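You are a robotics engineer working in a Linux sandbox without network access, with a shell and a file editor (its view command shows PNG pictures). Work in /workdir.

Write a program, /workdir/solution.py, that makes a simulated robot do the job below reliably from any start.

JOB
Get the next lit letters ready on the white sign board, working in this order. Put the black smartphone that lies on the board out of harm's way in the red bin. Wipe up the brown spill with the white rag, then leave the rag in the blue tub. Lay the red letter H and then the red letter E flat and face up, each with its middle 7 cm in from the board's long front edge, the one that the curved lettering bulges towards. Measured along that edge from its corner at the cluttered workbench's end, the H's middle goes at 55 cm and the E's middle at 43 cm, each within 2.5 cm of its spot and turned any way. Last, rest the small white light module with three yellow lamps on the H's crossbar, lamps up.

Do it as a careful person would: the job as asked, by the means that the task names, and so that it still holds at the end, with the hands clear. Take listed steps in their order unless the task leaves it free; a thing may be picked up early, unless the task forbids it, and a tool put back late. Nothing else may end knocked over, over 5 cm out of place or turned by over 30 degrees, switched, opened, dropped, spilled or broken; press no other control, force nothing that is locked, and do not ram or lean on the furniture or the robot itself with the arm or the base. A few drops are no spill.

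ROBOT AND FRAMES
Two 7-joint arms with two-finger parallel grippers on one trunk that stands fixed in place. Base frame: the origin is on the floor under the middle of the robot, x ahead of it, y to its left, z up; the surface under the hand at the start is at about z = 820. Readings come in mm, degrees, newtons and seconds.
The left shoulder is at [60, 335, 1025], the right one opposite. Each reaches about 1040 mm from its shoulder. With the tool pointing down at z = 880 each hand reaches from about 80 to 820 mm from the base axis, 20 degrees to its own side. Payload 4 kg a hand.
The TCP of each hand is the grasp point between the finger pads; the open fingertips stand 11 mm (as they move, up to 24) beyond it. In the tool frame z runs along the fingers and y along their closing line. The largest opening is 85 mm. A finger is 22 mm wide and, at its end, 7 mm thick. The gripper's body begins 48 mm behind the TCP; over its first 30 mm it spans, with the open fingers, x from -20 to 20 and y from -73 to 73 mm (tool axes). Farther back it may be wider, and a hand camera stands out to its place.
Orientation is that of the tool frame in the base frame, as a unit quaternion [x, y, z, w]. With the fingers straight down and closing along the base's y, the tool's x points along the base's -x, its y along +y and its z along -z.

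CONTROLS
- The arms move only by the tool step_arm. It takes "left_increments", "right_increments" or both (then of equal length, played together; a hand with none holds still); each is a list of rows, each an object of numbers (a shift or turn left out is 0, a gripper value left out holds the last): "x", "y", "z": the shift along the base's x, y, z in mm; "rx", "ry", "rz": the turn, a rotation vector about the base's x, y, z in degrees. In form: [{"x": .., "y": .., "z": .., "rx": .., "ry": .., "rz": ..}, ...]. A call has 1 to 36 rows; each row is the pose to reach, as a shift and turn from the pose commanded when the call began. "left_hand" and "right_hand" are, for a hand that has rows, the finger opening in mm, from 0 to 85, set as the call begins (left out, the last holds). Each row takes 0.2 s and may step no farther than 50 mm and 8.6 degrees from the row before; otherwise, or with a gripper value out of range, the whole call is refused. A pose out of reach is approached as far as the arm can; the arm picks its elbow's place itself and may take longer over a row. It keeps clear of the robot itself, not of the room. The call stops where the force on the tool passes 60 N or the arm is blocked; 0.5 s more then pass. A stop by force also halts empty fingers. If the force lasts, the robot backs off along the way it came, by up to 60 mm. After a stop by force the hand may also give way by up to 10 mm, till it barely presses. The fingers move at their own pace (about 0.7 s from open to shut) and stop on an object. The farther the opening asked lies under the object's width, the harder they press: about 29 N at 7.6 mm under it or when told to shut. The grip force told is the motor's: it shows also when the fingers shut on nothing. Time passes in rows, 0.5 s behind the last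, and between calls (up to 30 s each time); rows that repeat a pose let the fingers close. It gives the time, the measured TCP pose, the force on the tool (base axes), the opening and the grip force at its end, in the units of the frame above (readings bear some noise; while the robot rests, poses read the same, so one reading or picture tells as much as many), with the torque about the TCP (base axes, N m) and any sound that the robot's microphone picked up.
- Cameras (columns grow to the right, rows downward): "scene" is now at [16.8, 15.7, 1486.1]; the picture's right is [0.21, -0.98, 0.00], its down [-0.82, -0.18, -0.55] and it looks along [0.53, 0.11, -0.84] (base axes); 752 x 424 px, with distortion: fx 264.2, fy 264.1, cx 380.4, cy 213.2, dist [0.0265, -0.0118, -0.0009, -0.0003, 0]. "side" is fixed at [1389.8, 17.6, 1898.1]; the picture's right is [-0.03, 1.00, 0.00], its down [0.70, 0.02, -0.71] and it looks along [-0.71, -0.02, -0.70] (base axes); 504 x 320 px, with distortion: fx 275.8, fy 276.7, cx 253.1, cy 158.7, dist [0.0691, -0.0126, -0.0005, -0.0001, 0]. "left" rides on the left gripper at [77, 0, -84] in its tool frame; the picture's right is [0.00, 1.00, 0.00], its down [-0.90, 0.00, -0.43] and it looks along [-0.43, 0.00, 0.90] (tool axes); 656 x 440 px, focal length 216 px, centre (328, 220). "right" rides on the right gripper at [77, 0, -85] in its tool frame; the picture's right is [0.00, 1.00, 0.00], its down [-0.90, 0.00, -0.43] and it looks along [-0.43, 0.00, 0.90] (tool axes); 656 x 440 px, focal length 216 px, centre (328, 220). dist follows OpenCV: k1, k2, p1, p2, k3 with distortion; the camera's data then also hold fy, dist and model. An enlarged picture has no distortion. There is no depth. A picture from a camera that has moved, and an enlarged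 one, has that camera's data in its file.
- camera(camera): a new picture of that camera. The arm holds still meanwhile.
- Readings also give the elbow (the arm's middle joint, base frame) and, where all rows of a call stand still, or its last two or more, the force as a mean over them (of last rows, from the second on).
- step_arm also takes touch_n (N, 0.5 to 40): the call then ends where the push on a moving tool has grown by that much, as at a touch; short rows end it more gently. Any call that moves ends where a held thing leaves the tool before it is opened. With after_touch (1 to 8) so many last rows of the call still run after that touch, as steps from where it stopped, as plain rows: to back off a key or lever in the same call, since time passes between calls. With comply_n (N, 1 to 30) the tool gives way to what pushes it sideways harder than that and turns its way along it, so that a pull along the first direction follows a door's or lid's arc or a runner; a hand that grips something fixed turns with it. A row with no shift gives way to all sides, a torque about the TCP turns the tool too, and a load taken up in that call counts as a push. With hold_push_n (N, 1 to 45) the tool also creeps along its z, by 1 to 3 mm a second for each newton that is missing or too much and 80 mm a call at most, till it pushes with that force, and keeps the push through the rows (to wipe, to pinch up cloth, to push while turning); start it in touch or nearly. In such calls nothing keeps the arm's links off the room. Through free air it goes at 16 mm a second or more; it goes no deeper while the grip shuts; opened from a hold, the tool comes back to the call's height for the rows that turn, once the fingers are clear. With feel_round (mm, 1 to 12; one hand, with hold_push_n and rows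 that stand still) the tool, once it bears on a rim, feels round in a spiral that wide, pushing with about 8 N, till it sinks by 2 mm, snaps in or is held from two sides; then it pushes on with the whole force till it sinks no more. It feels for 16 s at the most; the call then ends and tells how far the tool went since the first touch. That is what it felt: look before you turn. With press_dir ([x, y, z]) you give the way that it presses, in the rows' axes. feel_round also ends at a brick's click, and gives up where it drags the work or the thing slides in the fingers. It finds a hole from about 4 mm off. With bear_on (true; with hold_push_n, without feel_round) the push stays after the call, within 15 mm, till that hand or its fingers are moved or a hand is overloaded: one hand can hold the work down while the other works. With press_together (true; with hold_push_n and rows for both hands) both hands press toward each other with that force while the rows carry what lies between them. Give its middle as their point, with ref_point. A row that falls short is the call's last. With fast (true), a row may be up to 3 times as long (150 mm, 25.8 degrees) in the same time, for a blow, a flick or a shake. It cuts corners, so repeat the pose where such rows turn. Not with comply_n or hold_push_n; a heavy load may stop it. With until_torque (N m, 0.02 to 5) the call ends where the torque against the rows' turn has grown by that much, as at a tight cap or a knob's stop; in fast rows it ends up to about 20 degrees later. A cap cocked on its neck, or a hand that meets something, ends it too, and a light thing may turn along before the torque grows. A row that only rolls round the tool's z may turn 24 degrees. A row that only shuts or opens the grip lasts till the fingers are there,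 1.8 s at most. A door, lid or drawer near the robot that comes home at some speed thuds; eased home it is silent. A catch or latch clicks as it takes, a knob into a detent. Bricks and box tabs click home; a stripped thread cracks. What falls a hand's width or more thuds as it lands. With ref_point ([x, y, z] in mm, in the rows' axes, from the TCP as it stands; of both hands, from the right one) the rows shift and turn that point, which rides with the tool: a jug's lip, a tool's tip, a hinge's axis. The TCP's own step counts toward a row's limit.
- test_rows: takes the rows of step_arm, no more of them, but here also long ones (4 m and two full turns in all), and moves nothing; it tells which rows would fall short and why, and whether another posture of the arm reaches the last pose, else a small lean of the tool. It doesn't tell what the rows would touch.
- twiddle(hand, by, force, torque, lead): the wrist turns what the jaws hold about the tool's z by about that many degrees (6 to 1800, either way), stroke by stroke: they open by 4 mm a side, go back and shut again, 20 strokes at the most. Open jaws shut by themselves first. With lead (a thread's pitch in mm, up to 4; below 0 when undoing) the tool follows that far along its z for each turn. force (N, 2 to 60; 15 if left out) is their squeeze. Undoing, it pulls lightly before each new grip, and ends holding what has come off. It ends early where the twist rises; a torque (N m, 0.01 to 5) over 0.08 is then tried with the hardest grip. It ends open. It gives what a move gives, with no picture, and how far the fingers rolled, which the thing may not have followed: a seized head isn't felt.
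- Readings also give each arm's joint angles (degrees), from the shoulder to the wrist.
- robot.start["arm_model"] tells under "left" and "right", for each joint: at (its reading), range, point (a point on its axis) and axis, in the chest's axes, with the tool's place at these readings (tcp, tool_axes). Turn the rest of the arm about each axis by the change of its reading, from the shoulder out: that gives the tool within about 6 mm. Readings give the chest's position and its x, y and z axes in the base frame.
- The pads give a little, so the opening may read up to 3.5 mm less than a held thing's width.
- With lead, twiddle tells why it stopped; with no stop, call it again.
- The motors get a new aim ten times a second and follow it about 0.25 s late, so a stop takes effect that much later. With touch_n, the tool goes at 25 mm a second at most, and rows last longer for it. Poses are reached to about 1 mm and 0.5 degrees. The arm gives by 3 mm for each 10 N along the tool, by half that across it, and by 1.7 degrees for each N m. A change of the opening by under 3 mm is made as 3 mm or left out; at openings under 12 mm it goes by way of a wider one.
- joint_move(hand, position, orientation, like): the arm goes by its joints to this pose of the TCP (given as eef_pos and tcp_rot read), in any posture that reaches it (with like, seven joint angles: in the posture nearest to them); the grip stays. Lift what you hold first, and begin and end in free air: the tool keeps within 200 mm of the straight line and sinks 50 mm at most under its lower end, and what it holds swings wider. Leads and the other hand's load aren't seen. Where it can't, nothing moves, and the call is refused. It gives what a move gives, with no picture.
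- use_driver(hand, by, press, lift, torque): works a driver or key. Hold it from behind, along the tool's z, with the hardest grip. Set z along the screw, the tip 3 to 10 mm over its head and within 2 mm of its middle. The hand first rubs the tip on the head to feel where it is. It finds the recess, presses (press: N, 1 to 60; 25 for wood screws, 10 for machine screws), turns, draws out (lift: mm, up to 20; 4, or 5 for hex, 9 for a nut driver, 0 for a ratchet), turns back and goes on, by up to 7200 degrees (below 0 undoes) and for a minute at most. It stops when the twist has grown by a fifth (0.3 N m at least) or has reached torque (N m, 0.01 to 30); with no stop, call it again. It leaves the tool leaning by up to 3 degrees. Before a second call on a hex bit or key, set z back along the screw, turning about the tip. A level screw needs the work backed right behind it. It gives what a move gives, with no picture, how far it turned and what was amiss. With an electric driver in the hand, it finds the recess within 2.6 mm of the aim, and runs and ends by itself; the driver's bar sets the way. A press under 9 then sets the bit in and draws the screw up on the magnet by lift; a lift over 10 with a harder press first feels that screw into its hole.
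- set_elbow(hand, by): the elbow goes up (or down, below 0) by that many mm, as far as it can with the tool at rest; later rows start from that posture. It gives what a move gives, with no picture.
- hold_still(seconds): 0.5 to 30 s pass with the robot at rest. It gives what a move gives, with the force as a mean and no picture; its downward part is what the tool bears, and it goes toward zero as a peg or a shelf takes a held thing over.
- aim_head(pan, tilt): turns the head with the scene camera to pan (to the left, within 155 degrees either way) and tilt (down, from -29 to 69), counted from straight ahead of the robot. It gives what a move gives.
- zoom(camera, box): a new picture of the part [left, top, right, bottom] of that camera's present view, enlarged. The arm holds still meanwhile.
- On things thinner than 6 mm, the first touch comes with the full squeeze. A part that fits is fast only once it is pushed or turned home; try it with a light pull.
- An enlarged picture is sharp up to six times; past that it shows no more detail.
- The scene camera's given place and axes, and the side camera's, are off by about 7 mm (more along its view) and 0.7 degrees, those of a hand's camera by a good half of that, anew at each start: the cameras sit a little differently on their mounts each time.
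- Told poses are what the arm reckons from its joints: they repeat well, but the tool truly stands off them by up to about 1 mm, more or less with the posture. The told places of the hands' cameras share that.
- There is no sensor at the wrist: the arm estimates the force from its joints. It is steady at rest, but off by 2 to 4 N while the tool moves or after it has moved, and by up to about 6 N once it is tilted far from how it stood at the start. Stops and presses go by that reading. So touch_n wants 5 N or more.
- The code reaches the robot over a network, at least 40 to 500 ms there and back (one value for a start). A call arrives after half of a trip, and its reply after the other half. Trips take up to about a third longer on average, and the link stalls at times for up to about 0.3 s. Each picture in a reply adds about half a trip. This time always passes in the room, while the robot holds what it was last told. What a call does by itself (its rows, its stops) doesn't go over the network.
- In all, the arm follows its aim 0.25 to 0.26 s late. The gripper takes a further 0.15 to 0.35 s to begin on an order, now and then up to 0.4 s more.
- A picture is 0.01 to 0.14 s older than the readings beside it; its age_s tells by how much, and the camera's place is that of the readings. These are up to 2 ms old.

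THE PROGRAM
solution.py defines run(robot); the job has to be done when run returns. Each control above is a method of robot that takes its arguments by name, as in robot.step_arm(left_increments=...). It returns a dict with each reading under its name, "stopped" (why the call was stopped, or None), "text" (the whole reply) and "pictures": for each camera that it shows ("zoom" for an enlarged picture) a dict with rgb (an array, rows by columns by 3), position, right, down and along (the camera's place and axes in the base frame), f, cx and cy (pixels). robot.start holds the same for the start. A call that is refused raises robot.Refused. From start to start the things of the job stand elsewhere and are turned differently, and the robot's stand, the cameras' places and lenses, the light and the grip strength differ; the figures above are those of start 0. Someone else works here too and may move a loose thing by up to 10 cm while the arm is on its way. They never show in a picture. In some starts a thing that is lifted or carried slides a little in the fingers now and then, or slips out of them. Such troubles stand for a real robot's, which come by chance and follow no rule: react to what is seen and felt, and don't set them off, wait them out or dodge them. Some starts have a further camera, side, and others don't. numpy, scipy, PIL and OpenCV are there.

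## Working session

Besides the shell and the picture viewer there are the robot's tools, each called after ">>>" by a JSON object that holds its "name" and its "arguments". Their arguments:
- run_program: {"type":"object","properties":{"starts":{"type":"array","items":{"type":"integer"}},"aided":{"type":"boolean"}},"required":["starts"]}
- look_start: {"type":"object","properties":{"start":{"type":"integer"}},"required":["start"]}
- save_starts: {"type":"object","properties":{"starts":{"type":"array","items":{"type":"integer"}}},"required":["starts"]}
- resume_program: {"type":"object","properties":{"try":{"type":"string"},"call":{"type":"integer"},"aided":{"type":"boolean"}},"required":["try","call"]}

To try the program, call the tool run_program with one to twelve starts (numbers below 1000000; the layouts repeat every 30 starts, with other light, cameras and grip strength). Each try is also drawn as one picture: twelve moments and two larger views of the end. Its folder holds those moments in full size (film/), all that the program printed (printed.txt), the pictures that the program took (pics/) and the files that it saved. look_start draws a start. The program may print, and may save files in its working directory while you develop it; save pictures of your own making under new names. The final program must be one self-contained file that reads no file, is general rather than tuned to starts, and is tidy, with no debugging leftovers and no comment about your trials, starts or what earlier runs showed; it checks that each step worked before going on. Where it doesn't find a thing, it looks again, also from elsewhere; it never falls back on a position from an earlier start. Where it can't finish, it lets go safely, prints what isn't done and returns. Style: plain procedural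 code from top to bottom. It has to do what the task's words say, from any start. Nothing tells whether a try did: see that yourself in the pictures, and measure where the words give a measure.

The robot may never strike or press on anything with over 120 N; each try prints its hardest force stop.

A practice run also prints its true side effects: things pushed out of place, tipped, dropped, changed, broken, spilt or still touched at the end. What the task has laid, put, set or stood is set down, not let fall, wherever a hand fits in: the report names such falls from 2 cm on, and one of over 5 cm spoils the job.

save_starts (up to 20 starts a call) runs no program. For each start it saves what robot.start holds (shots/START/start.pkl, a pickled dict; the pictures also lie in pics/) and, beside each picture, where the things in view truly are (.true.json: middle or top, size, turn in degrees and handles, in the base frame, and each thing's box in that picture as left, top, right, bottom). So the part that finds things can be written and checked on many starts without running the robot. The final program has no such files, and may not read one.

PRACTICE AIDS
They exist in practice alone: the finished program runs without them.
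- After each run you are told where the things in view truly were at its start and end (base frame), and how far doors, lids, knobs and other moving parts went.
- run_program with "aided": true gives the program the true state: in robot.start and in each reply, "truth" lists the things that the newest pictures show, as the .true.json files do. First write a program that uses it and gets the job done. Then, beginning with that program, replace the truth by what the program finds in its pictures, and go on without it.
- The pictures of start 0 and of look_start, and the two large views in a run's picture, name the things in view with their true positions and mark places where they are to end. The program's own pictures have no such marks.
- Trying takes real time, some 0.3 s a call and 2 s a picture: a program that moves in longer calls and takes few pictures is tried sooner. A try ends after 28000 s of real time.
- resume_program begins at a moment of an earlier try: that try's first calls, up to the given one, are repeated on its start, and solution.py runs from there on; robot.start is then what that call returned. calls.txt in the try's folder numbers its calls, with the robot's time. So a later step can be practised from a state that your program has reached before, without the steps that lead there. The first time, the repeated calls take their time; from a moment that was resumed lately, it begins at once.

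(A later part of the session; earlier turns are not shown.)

View /workdir/dev/m1.png

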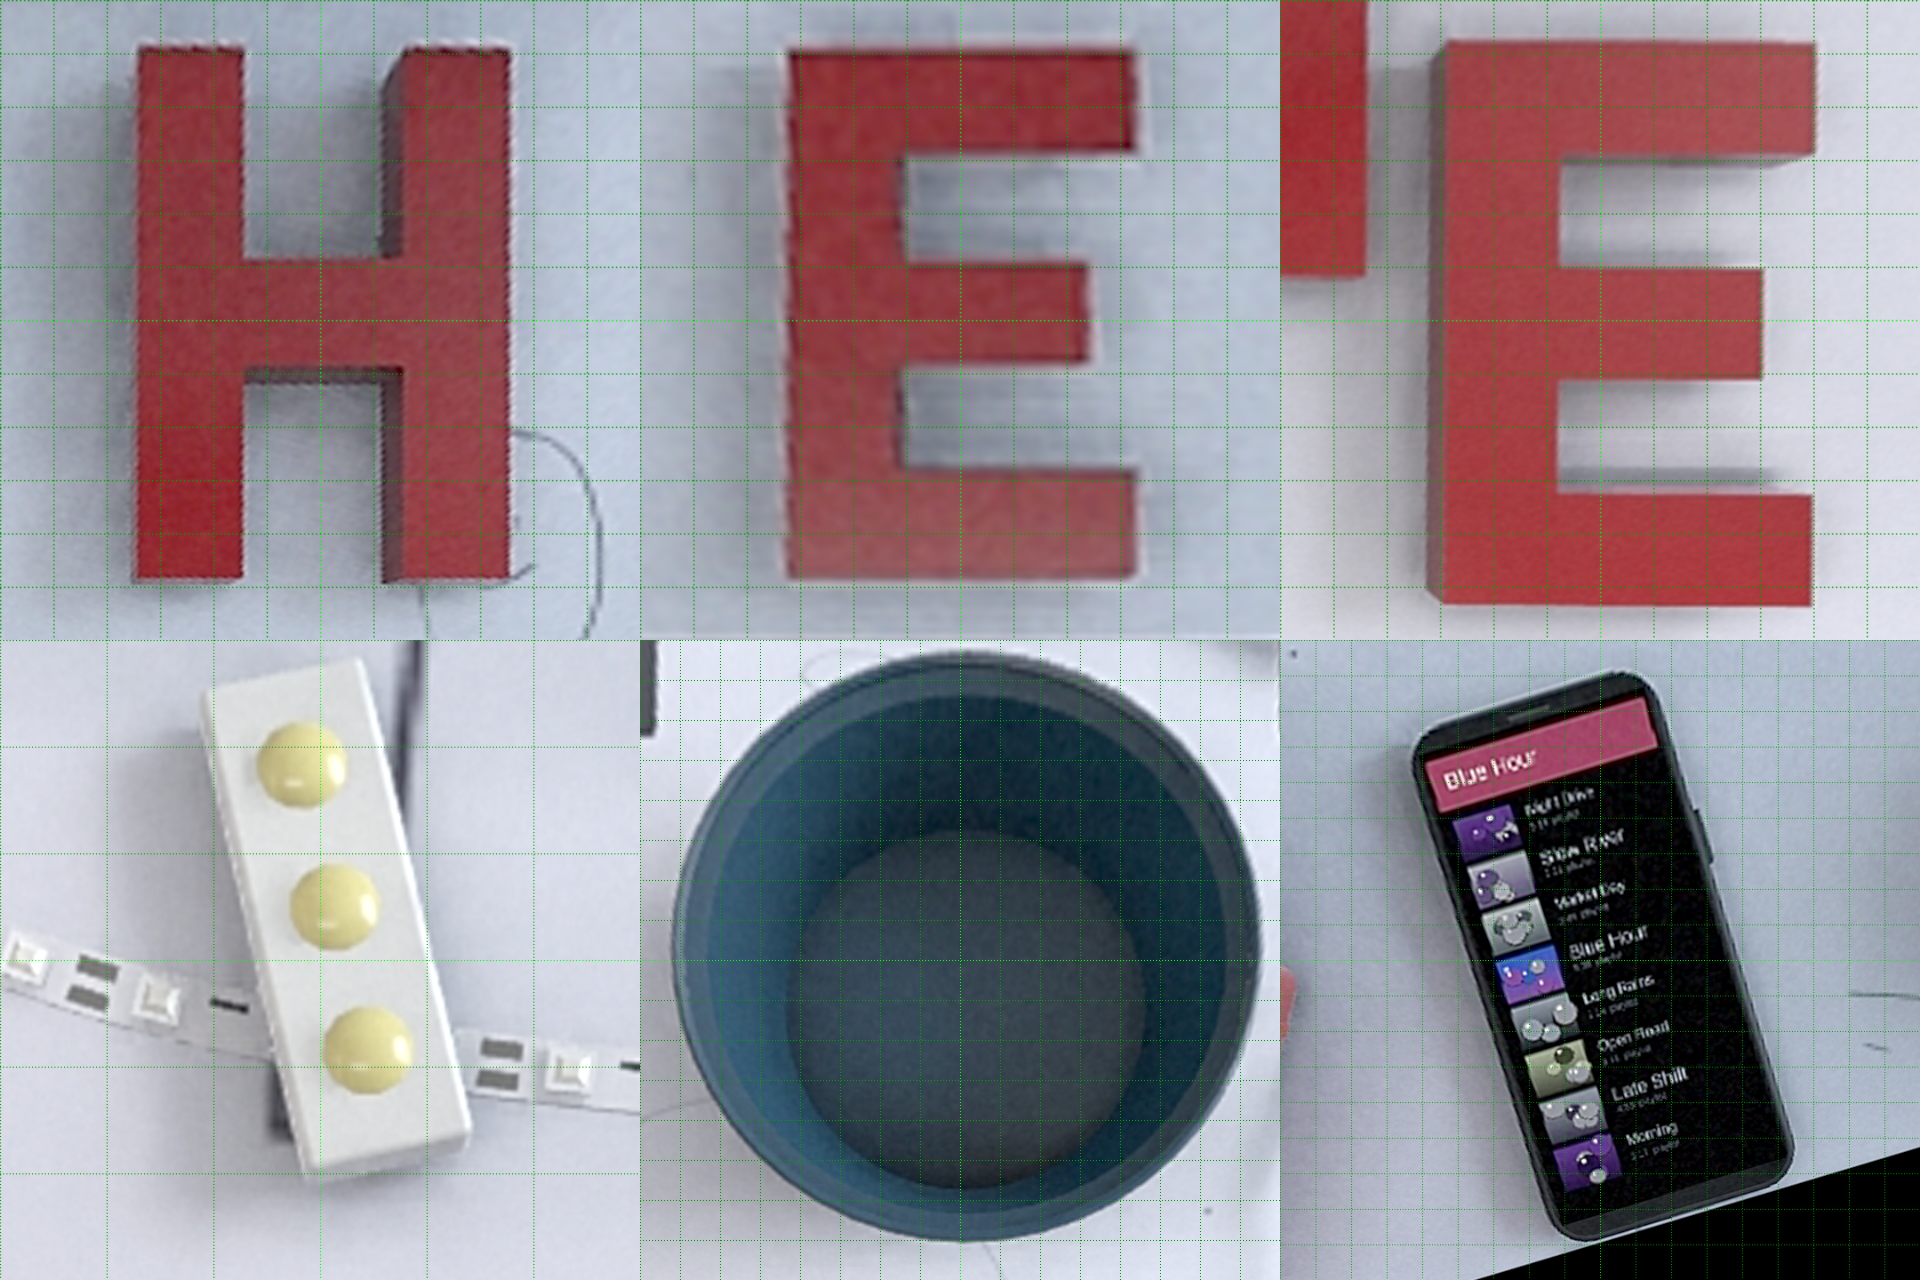

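```bash
cd /workdir && ls -la . dev runs shots | head -120 && cat dev/geo.py dev/calib.py dev/base.py
```

```text
.:
total 32
drwxr-xr-x  7 agent agent 4096 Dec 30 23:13 .
drwxr-xr-x 22 root  root  4096 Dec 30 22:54 ..
drwxr-xr-x  2 agent agent 4096 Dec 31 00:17 dev
drwxr-xr-x  2 agent agent 4096 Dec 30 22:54 pics
drwxr-xr-x 16 agent agent 4096 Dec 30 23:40 runs
drwxr-xr-x 32 agent agent 4096 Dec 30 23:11 shots
-rw-r--r--  1 agent agent 3481 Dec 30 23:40 solution.py
drwxr-xr-x  3 agent agent 4096 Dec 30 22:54 start0

dev:
total 5332
drwxr-xr-x 2 agent agent    4096 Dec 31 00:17 .
drwxr-xr-x 7 agent agent    4096 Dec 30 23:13 ..
-rw-r--r-- 1 agent agent    2558 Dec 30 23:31 base.py
-rw-r--r-- 1 agent agent    1457 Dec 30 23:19 binmeas.py
-rw-r--r-- 1 agent agent    3419 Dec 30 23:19 calib.py
-rw-r--r-- 1 agent agent    1245 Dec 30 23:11 geo.py
-rw-r--r-- 1 agent agent     409 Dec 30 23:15 grid.py
-rw-r--r-- 1 agent agent 2754199 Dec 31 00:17 m1.png
-rw-r--r-- 1 agent agent 2661769 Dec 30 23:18 m2.png
-rw-r--r-- 1 agent agent     878 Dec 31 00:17 meas2.py
-rw-r--r-- 1 agent agent     410 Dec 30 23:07 mont.py
-rw-r--r-- 1 agent agent     585 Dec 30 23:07 summ.py

runs:
total 64
drwxr-xr-x 16 agent agent 4096 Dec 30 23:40 .
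drwxr-xr-x  7 agent agent 4096 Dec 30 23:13 ..
drwxr-xr-x  4 agent agent 4096 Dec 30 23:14 003_start0
drwxr-xr-x  4 agent agent 4096 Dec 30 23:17 004_start14
drwxr-xr-x  4 agent agent 4096 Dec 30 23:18 005_start14
drwxr-xr-x  4 agent agent 4096 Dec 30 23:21 006_start14
drwxr-xr-x  4 agent agent 4096 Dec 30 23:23 007_start14
drwxr-xr-x  4 agent agent 4096 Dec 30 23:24 007_start44
drwxr-xr-x  4 agent agent 4096 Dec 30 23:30 008_start104
drwxr-xr-x  4 agent agent 4096 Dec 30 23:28 008_start134
drwxr-xr-x  4 agent agent 4096 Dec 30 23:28 008_start14
drwxr-xr-x  4 agent agent 4096 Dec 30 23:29 008_start164
drwxr-xr-x  4 agent agent 4096 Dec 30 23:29 008_start194
drwxr-xr-x  4 agent agent 4096 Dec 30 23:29 008_start74
drwxr-xr-x  4 agent agent 4096 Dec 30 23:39 009_start0
drwxr-xr-x  4 agent agent 4096 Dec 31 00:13 010_start0

shots:
total 128
drwxr-xr-x 32 agent agent 4096 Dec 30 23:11 .
drwxr-xr-x  7 agent agent 4096 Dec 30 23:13 ..
drwxr-xr-x  3 agent agent 4096 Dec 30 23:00 0
drwxr-xr-x  3 agent agent 4096 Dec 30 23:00 1
drwxr-xr-x  3 agent agent 4096 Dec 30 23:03 10
drwxr-xr-x  3 agent agent 4096 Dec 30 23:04 11
drwxr-xr-x  3 agent agent 4096 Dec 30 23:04 12
drwxr-xr-x  3 agent agent 4096 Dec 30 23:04 13
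drwxr-xr-x  3 agent agent 4096 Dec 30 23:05 14
drwxr-xr-x  3 agent agent 4096 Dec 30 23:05 15
drwxr-xr-x  3 agent agent 4096 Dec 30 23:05 16
drwxr-xr-x  3 agent agent 4096 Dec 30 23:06 17
drwxr-xr-x  3 agent agent 4096 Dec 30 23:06 18
drwxr-xr-x  3 agent agent 4096 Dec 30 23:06 19
drwxr-xr-x  3 agent agent 4096 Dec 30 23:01 2
drwxr-xr-x  3 agent agent 4096 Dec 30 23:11 20
drwxr-xr-x  3 agent agent 4096 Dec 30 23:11 21
drwxr-xr-x  3 agent agent 4096 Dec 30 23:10 22
drwxr-xr-x  3 agent agent 4096 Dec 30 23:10 23
drwxr-xr-x  3 agent agent 4096 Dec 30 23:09 24
drwxr-xr-x  3 agent agent 4096 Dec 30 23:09 25
drwxr-xr-x  3 agent agent 4096 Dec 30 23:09 26
drwxr-xr-x  3 agent agent 4096 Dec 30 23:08 27
drwxr-xr-x  3 agent agent 4096 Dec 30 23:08 28
drwxr-xr-x  3 agent agent 4096 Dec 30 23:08 29
drwxr-xr-x  3 agent agent 4096 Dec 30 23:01 3
drwxr-xr-x  3 agent agent 4096 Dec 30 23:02 4
drwxr-xr-x  3 agent agent 4096 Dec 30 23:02 5
drwxr-xr-x  3 agent agent 4096 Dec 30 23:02 6
drwxr-xr-x  3 agent agent 4096 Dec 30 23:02 7
drwxr-xr-x  3 agent agent 4096 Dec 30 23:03 8
drwxr-xr-x  3 agent agent 4096 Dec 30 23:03 9
import numpy as np, cv2, pickle, json, glob
def project(p, P):
    d=np.asarray(P,float)-np.asarray(p['position'])
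    z=d@np.asarray(p['along']); z=np.where(z>1,z,np.nan)
    x=d@np.asarray(p['right'])/z; y=d@np.asarray(p['down'])/z
    if 'dist' in p:
        k1,k2,p1,p2,k3=p['dist']; r=x*x+y*y
        r=np.where(r<4,r,np.nan)
        g=1+k1*r+k2*r*r+k3*r**3
        x,y=x*g+2*p1*x*y+p2*(r+2*x*x), y*g+p1*(r+2*y*y)+2*p2*x*y
    return np.stack([p['cx']+p['f']*x,p['cy']+p.get('fy',p['f'])*y],-1)
def top(p,z,x0,x1,y0,y1,res):
    xs=np.arange(x1,x0,-res); ys=np.arange(y1,y0,-res)
    X,Y=np.meshgrid(xs,ys,indexing='ij')
    uv=np.nan_to_num(project(p,np.stack([X,Y,np.full_like(X,z,dtype=float)],-1)),nan=-10).astype(np.float32)
    return cv2.remap(p['rgb'],uv[...,0],uv[...,1],cv2.INTER_CUBIC)
def load(n): return pickle.load(open(f'/workdir/shots/{n}/start.pkl','rb'))
def truth(n):
    th={}
    for f in glob.glob(f'/workdir/shots/{n}/pics/*.true.json'):
        for t in json.load(open(f))['things']: th[t['name']]=t
    return th
def loadpic(path):
    p=json.load(open(path.replace('.png','.json')))
    p={k:(np.array(v) if isinstance(v,list) else v) for k,v in p.items()}
    p['rgb']=cv2.imread(path)[:,:,::-1].copy(); return p
from geo import *
from scipy.spatial.transform import Rotation as Rot
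from scipy.optimize import least_squares
import time
def corrected(p,x):
    A=np.array([p['right'],p['down'],p['along']]).T
    B=A@Rot.from_rotvec(x[3:6],degrees=True).as_matrix()
    return dict(p,position=p['position']+A@x[:3],right=B[:,0],down=B[:,1],along=B[:,2],f=p['f']*(1+x[7]/100 if len(x)>7 else 1))
def rays(p,uv):
    uv=np.asarray(uv,float)
    return ((uv[...,0:1]-p['cx'])/p['f'])*p['right']+((uv[...,1:2]-p['cy'])/p['f'])*p['down']+p['along']
def ground(p,uv,z):
    d=rays(p,uv); return p['position']+d*((z-p['position'][2])/d[...,2:3])
def calibrate(pics,z0=820,usef=False):
    x=np.zeros(8); x0,x1,y0,y1=150,950,-200,950; res=1.25
    for search in (16,4):
        views=[]
        for p in pics:
            q=corrected(p,x); z=z0+x[6]
            g=cv2.cvtColor(p['rgb'],cv2.COLOR_RGB2GRAY).astype(np.float32)
            bg=cv2.GaussianBlur(cv2.morphologyEx(cv2.GaussianBlur(g,(0,0),0.8),cv2.MORPH_CLOSE,np.ones((7,7))),(0,0),2)
            c=p['rgb'].astype(np.float32); c=cv2.GaussianBlur(c,(0,0),2)
            ok=((bg>0.5*np.percentile(bg,80))&(c[...,0]<1.25*c[...,1])).astype(np.uint8)
            ok=cv2.erode(ok,np.ones((7,7)),borderValue=0)
            line=1-g/(bg+1)
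            t=top(dict(q,rgb=line),z,x0,x1,y0,y1,res); m=top(dict(q,rgb=ok.astype(np.float32)),z,x0,x1,y0,y1,res)>0.9
            X,Y=np.meshgrid(np.arange(x1,x0,-res),np.arange(y1,y0,-res),indexing='ij')
            m&=np.hypot(X-q['position'][0],Y-q['position'][1])<1.2*(q['position'][2]-z)
            views.append((q,cv2.GaussianBlur(t*m,(0,0),1.2),cv2.erode(m.astype(np.uint8),np.ones((25,25)),borderValue=0)))
        M=[]; H=16
        for i in range(len(views)):
            for j in range(i+1,len(views)):
                a,b=views[i],views[j]; m=a[2]&b[2]
                pts=cv2.goodFeaturesToTrack(a[1],80,0.05,14,mask=m,blockSize=15)
                if pts is None: continue
                A,B=[],[]
                for u,v in pts[:,0].astype(int):
                    W=H+search
                    if min(u,v)<W or v+W>=m.shape[0] or u+W>=m.shape[1]: continue
                    r=cv2.matchTemplate(b[1][v-W:v+W+1,u-W:u+W+1],a[1][v-H:v+H+1,u-H:u+H+1],cv2.TM_CCOEFF_NORMED)
                    _,s,_,(c,k)=cv2.minMaxLoc(r)
                    if s<0.7 or min(c,k)==0 or max(c,k)==2*search: continue
                    du=c-search+0.5*(r[k,c-1]-r[k,c+1])/(r[k,c-1]-2*s+r[k,c+1]); dv=k-search+0.5*(r[k-1,c]-r[k+1,c])/(r[k-1,c]-2*s+r[k+1,c])
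                    A.append([x1-v*res,y1-u*res,z]); B.append([x1-(v+dv)*res,y1-(u+du)*res,z])
                if A: M.append((i,j,project(a[0],np.array(A)),project(b[0],np.array(B))))
        def resid(x):
            qs=[corrected(p,x) for p in pics]
            e=[(ground(qs[i],a,z0+x[6])-ground(qs[j],b,z0+x[6]))[:,:2].ravel() for i,j,a,b in M]
            return np.concatenate(e+[x/np.array([5,5,8,.6,.6,.6,3,1 if usef else 1e-3])*0.5])
        r=least_squares(resid,x,loss='soft_l1' if search>5 else 'cauchy',f_scale=0.5); x=r.x
        print(search,[len(m[2]) for m in M],np.round(x,2),'med',np.median(abs(r.fun)).round(2))
    return x
if __name__=='__main__':
    P=pickle.load(open('../runs/005_start14/shots14.pkl','rb'))
    t=time.time(); x=calibrate(P[:4]); print(time.time()-t)
    calibrate(P[:4],usef=True); calibrate(P[:10]); calibrate(P[:10],usef=True); calibrate(P[:3])
import numpy as np, cv2, pickle, time
from scipy.spatial.transform import Rotation as Rot
S={}
def keep(r):
    S['r']=r
    return r
def pose(h='left'):
    r=S['r']; return np.array(r[h+'_eef_pos'],float), Rot.from_quat(r[h+'_tcp_rot'])
def down(yaw,pitch=0,roll=0):
    # yaw: direction of the tool's x (camera side); pitch>0: fingers point towards the camera side
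    c,s=np.cos(np.radians(yaw)),np.sin(np.radians(yaw))
    return Rot.from_matrix(np.array([[c,s,0],[s,-c,0],[0,0,-1]]).T)*Rot.from_euler('YX',[pitch,roll],degrees=True)
def move(robot,p,R=None,h='left',step=40,turn=8,hand=None,rv=None,**kw):
    p0,R0=S.get(h) or pose(h)
    R=R0 if R is None else R
    d=np.array(p,float)-p0
    if rv is None: rv=(R*R0.inv()).as_rotvec(degrees=True)
    rv=np.array(rv,float)
    n=int(max(1,np.ceil(np.linalg.norm(d)/step),np.ceil(np.linalg.norm(rv)/turn)))
    done=0
    while done<n:
        m=min(36,n-done)
        rows=[dict(zip(['x','y','z','rx','ry','rz'],[float(v) for v in np.r_[d,rv]*(i+1)/n])) for i in range(m)]
        a={h+'_increments':rows}
        if hand is not None: a[h+'_hand']=hand
        r=keep(robot.step_arm(**a,**kw)); done+=m
        if r['stopped'] or 'out of reach' in r['text']: break
    ok=not r['stopped'] and 'out of reach' not in r['text']
    S[h]=(np.array(p,float),R) if ok else None
    if not ok: print('MOVE',np.round(p),r['text'].split('\n')[-1] if r['stopped'] else [l for l in r['text'].split('\n') if 'out of reach' in l])
    return r
def brief(r,h='left'):
    print(r['clock'],r[h+'_eef_pos'],r[h+'_contact_force'],r[h+'_torque'],r[h+'_opening'],r[h+'_grasp_force'],r[h+'_joint angles'],[l for l in r['text'].split('\n') if ':' not in l or 'sound' in l or 'heard' in l])
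def grip(robot,w,h='left',n=3):
    return keep(robot.step_arm(**{h+'_increments':[{}]*n,h+'_hand':w}))
def tr(robot):
    th={}
    for t in robot.start['truth']: th[t['name']]=t
    return th
def shot(robot,cam='left',box=None,name=None):
    r=robot.camera(camera=cam) if box is None else robot.zoom(camera=cam,box=box)
    p=dict(list(r['pictures'].values())[0]); h=cam if cam in('left','right') else 'left'
    q=S['r']; p['tcp']=q[h+'_eef_pos']; p['rot']=q[h+'_tcp_rot']; p['left']=(q['left_eef_pos'],q['left_tcp_rot']); p['truth']=r.get('truth')
    S.setdefault('shots',[]).append(p); return r
def unit(a): return np.array([np.cos(np.radians(a)),np.sin(np.radians(a)),0])
def show(r,*names):
    for t in r.get('truth',[]):
        if t['name'] in names: print('   ',{k:v for k,v in t.items() if k not in('box','size')})
```

```bash
cd /workdir && cat solution.py && cat shots/0/*.true.json 2>/dev/null | head -5; ls shots/0 shots/0/pics; cat shots/0/pics/000_scene.true.json
```

```text
import numpy as np, cv2, pickle, time
from scipy.spatial.transform import Rotation as Rot
S={}
def keep(r):
    S['r']=r
    return r
def pose(h='left'):
    r=S['r']; return np.array(r[h+'_eef_pos'],float), Rot.from_quat(r[h+'_tcp_rot'])
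def down(yaw,pitch=0,roll=0):
    # yaw: direction of the tool's x (camera side); pitch>0: fingers point towards the camera side
    c,s=np.cos(np.radians(yaw)),np.sin(np.radians(yaw))
    return Rot.from_matrix(np.array([[c,s,0],[s,-c,0],[0,0,-1]]).T)*Rot.from_euler('YX',[pitch,roll],degrees=True)
def move(robot,p,R=None,h='left',step=40,turn=8,hand=None,rv=None,**kw):
    p0,R0=S.get(h) or pose(h)
    R=R0 if R is None else R
    d=np.array(p,float)-p0
    if rv is None: rv=(R*R0.inv()).as_rotvec(degrees=True)
    rv=np.array(rv,float)
    n=int(max(1,np.ceil(np.linalg.norm(d)/step),np.ceil(np.linalg.norm(rv)/turn)))
    done=0
    while done<n:
        m=min(36,n-done)
        rows=[dict(zip(['x','y','z','rx','ry','rz'],[float(v) for v in np.r_[d,rv]*(i+1)/n])) for i in range(m)]
        a={h+'_increments':rows}
        if hand is not None: a[h+'_hand']=hand
        r=keep(robot.step_arm(**a,**kw)); done+=m
        if r['stopped'] or 'out of reach' in r['text']: break
    ok=not r['stopped'] and 'out of reach' not in r['text']
    S[h]=(np.array(p,float),R) if ok else None
    if not ok: print('MOVE',np.round(p),r['text'].split('\n')[-1] if r['stopped'] else [l for l in r['text'].split('\n') if 'out of reach' in l])
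    return r
def brief(r,h='left'):
    print(r['clock'],r[h+'_eef_pos'],r[h+'_contact_force'],r[h+'_torque'],r[h+'_opening'],r[h+'_grasp_force'],r[h+'_joint angles'],[l for l in r['text'].split('\n') if ':' not in l or 'sound' in l or 'heard' in l])
def grip(robot,w,h='left',n=3):
    return keep(robot.step_arm(**{h+'_increments':[{}]*n,h+'_hand':w}))
def tr(robot):
    th={}
    for t in robot.start['truth']: th[t['name']]=t
    return th
def shot(robot,cam='left',box=None,name=None):
    r=robot.camera(camera=cam) if box is None else robot.zoom(camera=cam,box=box)
    p=dict(list(r['pictures'].values())[0]); h=cam if cam in('left','right') else 'left'
    q=S['r']; p['tcp']=q[h+'_eef_pos']; p['rot']=q[h+'_tcp_rot']; p['left']=(q['left_eef_pos'],q['left_tcp_rot']); p['truth']=r.get('truth')
    S.setdefault('shots',[]).append(p); return r
def unit(a): return np.array([np.cos(np.radians(a)),np.sin(np.radians(a)),0])
def show(r,*names):
    for t in r.get('truth',[]):
        if t['name'] in names: print('   ',{k:v for k,v in t.items() if k not in('box','size')})
def run(robot):
    keep(robot.start)
    sp=np.array([467,462,0]); R=down(90)
    for k in range(4):
        r=move(robot,[sp[0],sp[1]-60,900],R,step=20)
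        r=move(robot,[sp[0]-45,sp[1]-50,890],R,step=20)
        r=move(robot,[sp[0]-45,sp[1]-50,840],R,step=4,touch_n=6); brief(r)
        pts=[]
        for i,x in enumerate(np.linspace(0,90,6)):
            ys=np.linspace(0,100,6)
            pts+=[(x,y) for y in (ys if i%2==0 else ys[::-1])]
        rows=[{'x':float(x),'y':float(y)} for x,y in pts]
        r=keep(robot.step_arm(left_increments=rows,hold_push_n=5)); brief(r); S['left']=None; show(r,'white rag')
        p,_=pose()
        r=move(robot,[p[0],p[1],900],R,step=10); brief(r)
        r=move(robot,[sp[0],sp[1]-70,930],R,step=20); brief(r); show(shot(robot),'white rag')
        if k==1:
            keep(robot.hold_still(seconds=30)); shot(robot)
    keep(robot.hold_still(seconds=30)); shot(robot)
shots/0:
pics
start.pkl

shots/0/pics:
000_left.json
000_left.png
000_left.true.json
000_right.json
000_right.png
000_right.true.json
000_scene.json
000_scene.png
000_scene.true.json
000_side.json
000_side.png
000_side.true.json
{"time_s": 0.0, "things": [{"name": "black smartphone", "centre": [625.0, 476.0, 825.0], "size": [74.0, 154.0, 10.0], "yaw": 41.0, "tilt": 0, "foot_top_z": [820.0, 829.0], "box": [259, 138, 308, 165]}, {"name": "parts bin", "centre": [569.0, 820.0, 884.0], "size": [150.0, 235.0, 125.0], "yaw": 100.0, "tilt": 0, "foot_top_z": [821.0, 946.0], "handles": [[682.0, 839.0, 886.0]], "box": [114, 94, 216, 173]}, {"name": "white rag", "centre": [505.0, 248.0, 827.0], "corners": [[568.0, 267.0, 822.0], [479.0, 304.0, 840.0], [437.0, 243.0, 822.0], [540.0, 191.0, 821.0]], "top_z": 846.0, "own_corners": [[437.0, 243.0, 822.0], [458.0, 218.0, 821.0], [540.0, 191.0, 821.0], [508.0, 189.0, 827.0]], "lies_open": 0.52, "box": [316, 173, 357, 207]}, {"name": "blue plastic tub", "centre": [670.0, 240.0, 843.0],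 "size": [140.0, 136.0, 47.0], "yaw": -90.0, "tilt": 0, "foot_top_z": [820.0, 867.0], "box": [331, 129, 373, 166]}, {"name": "red letter h", "centre": [319.0, 612.0, 825.0], "size": [70.0, 100.0, 10.0], "yaw": -90.0, "tilt": 0, "foot_top_z": [820.0, 830.0], "box": [175, 201, 219, 235]}, {"name": "sign board", "top": [590.0, 300.0, 820.0], "size": [1200.0, 780.0], "yaw": -90.0}, {"name": "red letter e", "centre": [261.0, 530.0, 825.0], "size": [65.0, 100.0, 10.0], "yaw": -90.0, "tilt": 0, "foot_top_z": [820.0, 830.0], "box": [190, 221, 233, 259]}, {"name": "light module", "centre": [314.0, 389.0, 824.0], "size": [44.0, 15.0, 5.0], "yaw": -167.0, "tilt": 3, "foot_top_z": [820.0, 827.0], "box": [265, 226, 274, 240]}, {"name": "curled blue liner scrap", "centre": [355.0, -19.0, 834.0], "corners": [[388.0, -92.0, 837.0], [376.0, 21.0, 829.0], [310.0, 0.0, 831.0], [385.0, -92.0, 838.0]], "top_z": 852.0, "own_corners": [[388.0, -92.0, 837.0], [385.0, 11.0, 829.0], [389.0, 13.0, 827.0], [388.0, -87.0, 837.0]], "lies_open": 0.66, "box": [401, 234, 443, 259]}, {"name": "blue backing liner", "centre": [485.0, 10.0, 829.0], "corners": [[830.0, 146.0, 829.0], [830.0, 146.0, 829.0], [262.0, -42.0, 821.0], [300.0, -118.0, 821.0]], "top_z": 850.0, "own_corners": [[412.0, 21.0, 826.0], [830.0, 146.0, 823.0], [830.0, 146.0, 829.0], [411.0, 17.0, 822.0]], "lies_open": 0.99, "box": [380, 126, 451, 284]}, {"name": "self-adhesive light strip", "centre": [484.0, 10.0, 829.0], "corners": [[831.0, 145.0, 829.0], [831.0, 145.0, 829.0], [262.0, -43.0, 821.0], [301.0, -118.0, 821.0]], "top_z": 849.0, "own_corners": [[452.0, 5.0, 821.0], [831.0, 145.0, 823.0], [831.0, 145.0, 829.0], [451.0, 0.0, 821.0]], "lies_open": 0.98, "box": [380, 126, 451, 283]}]}
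```

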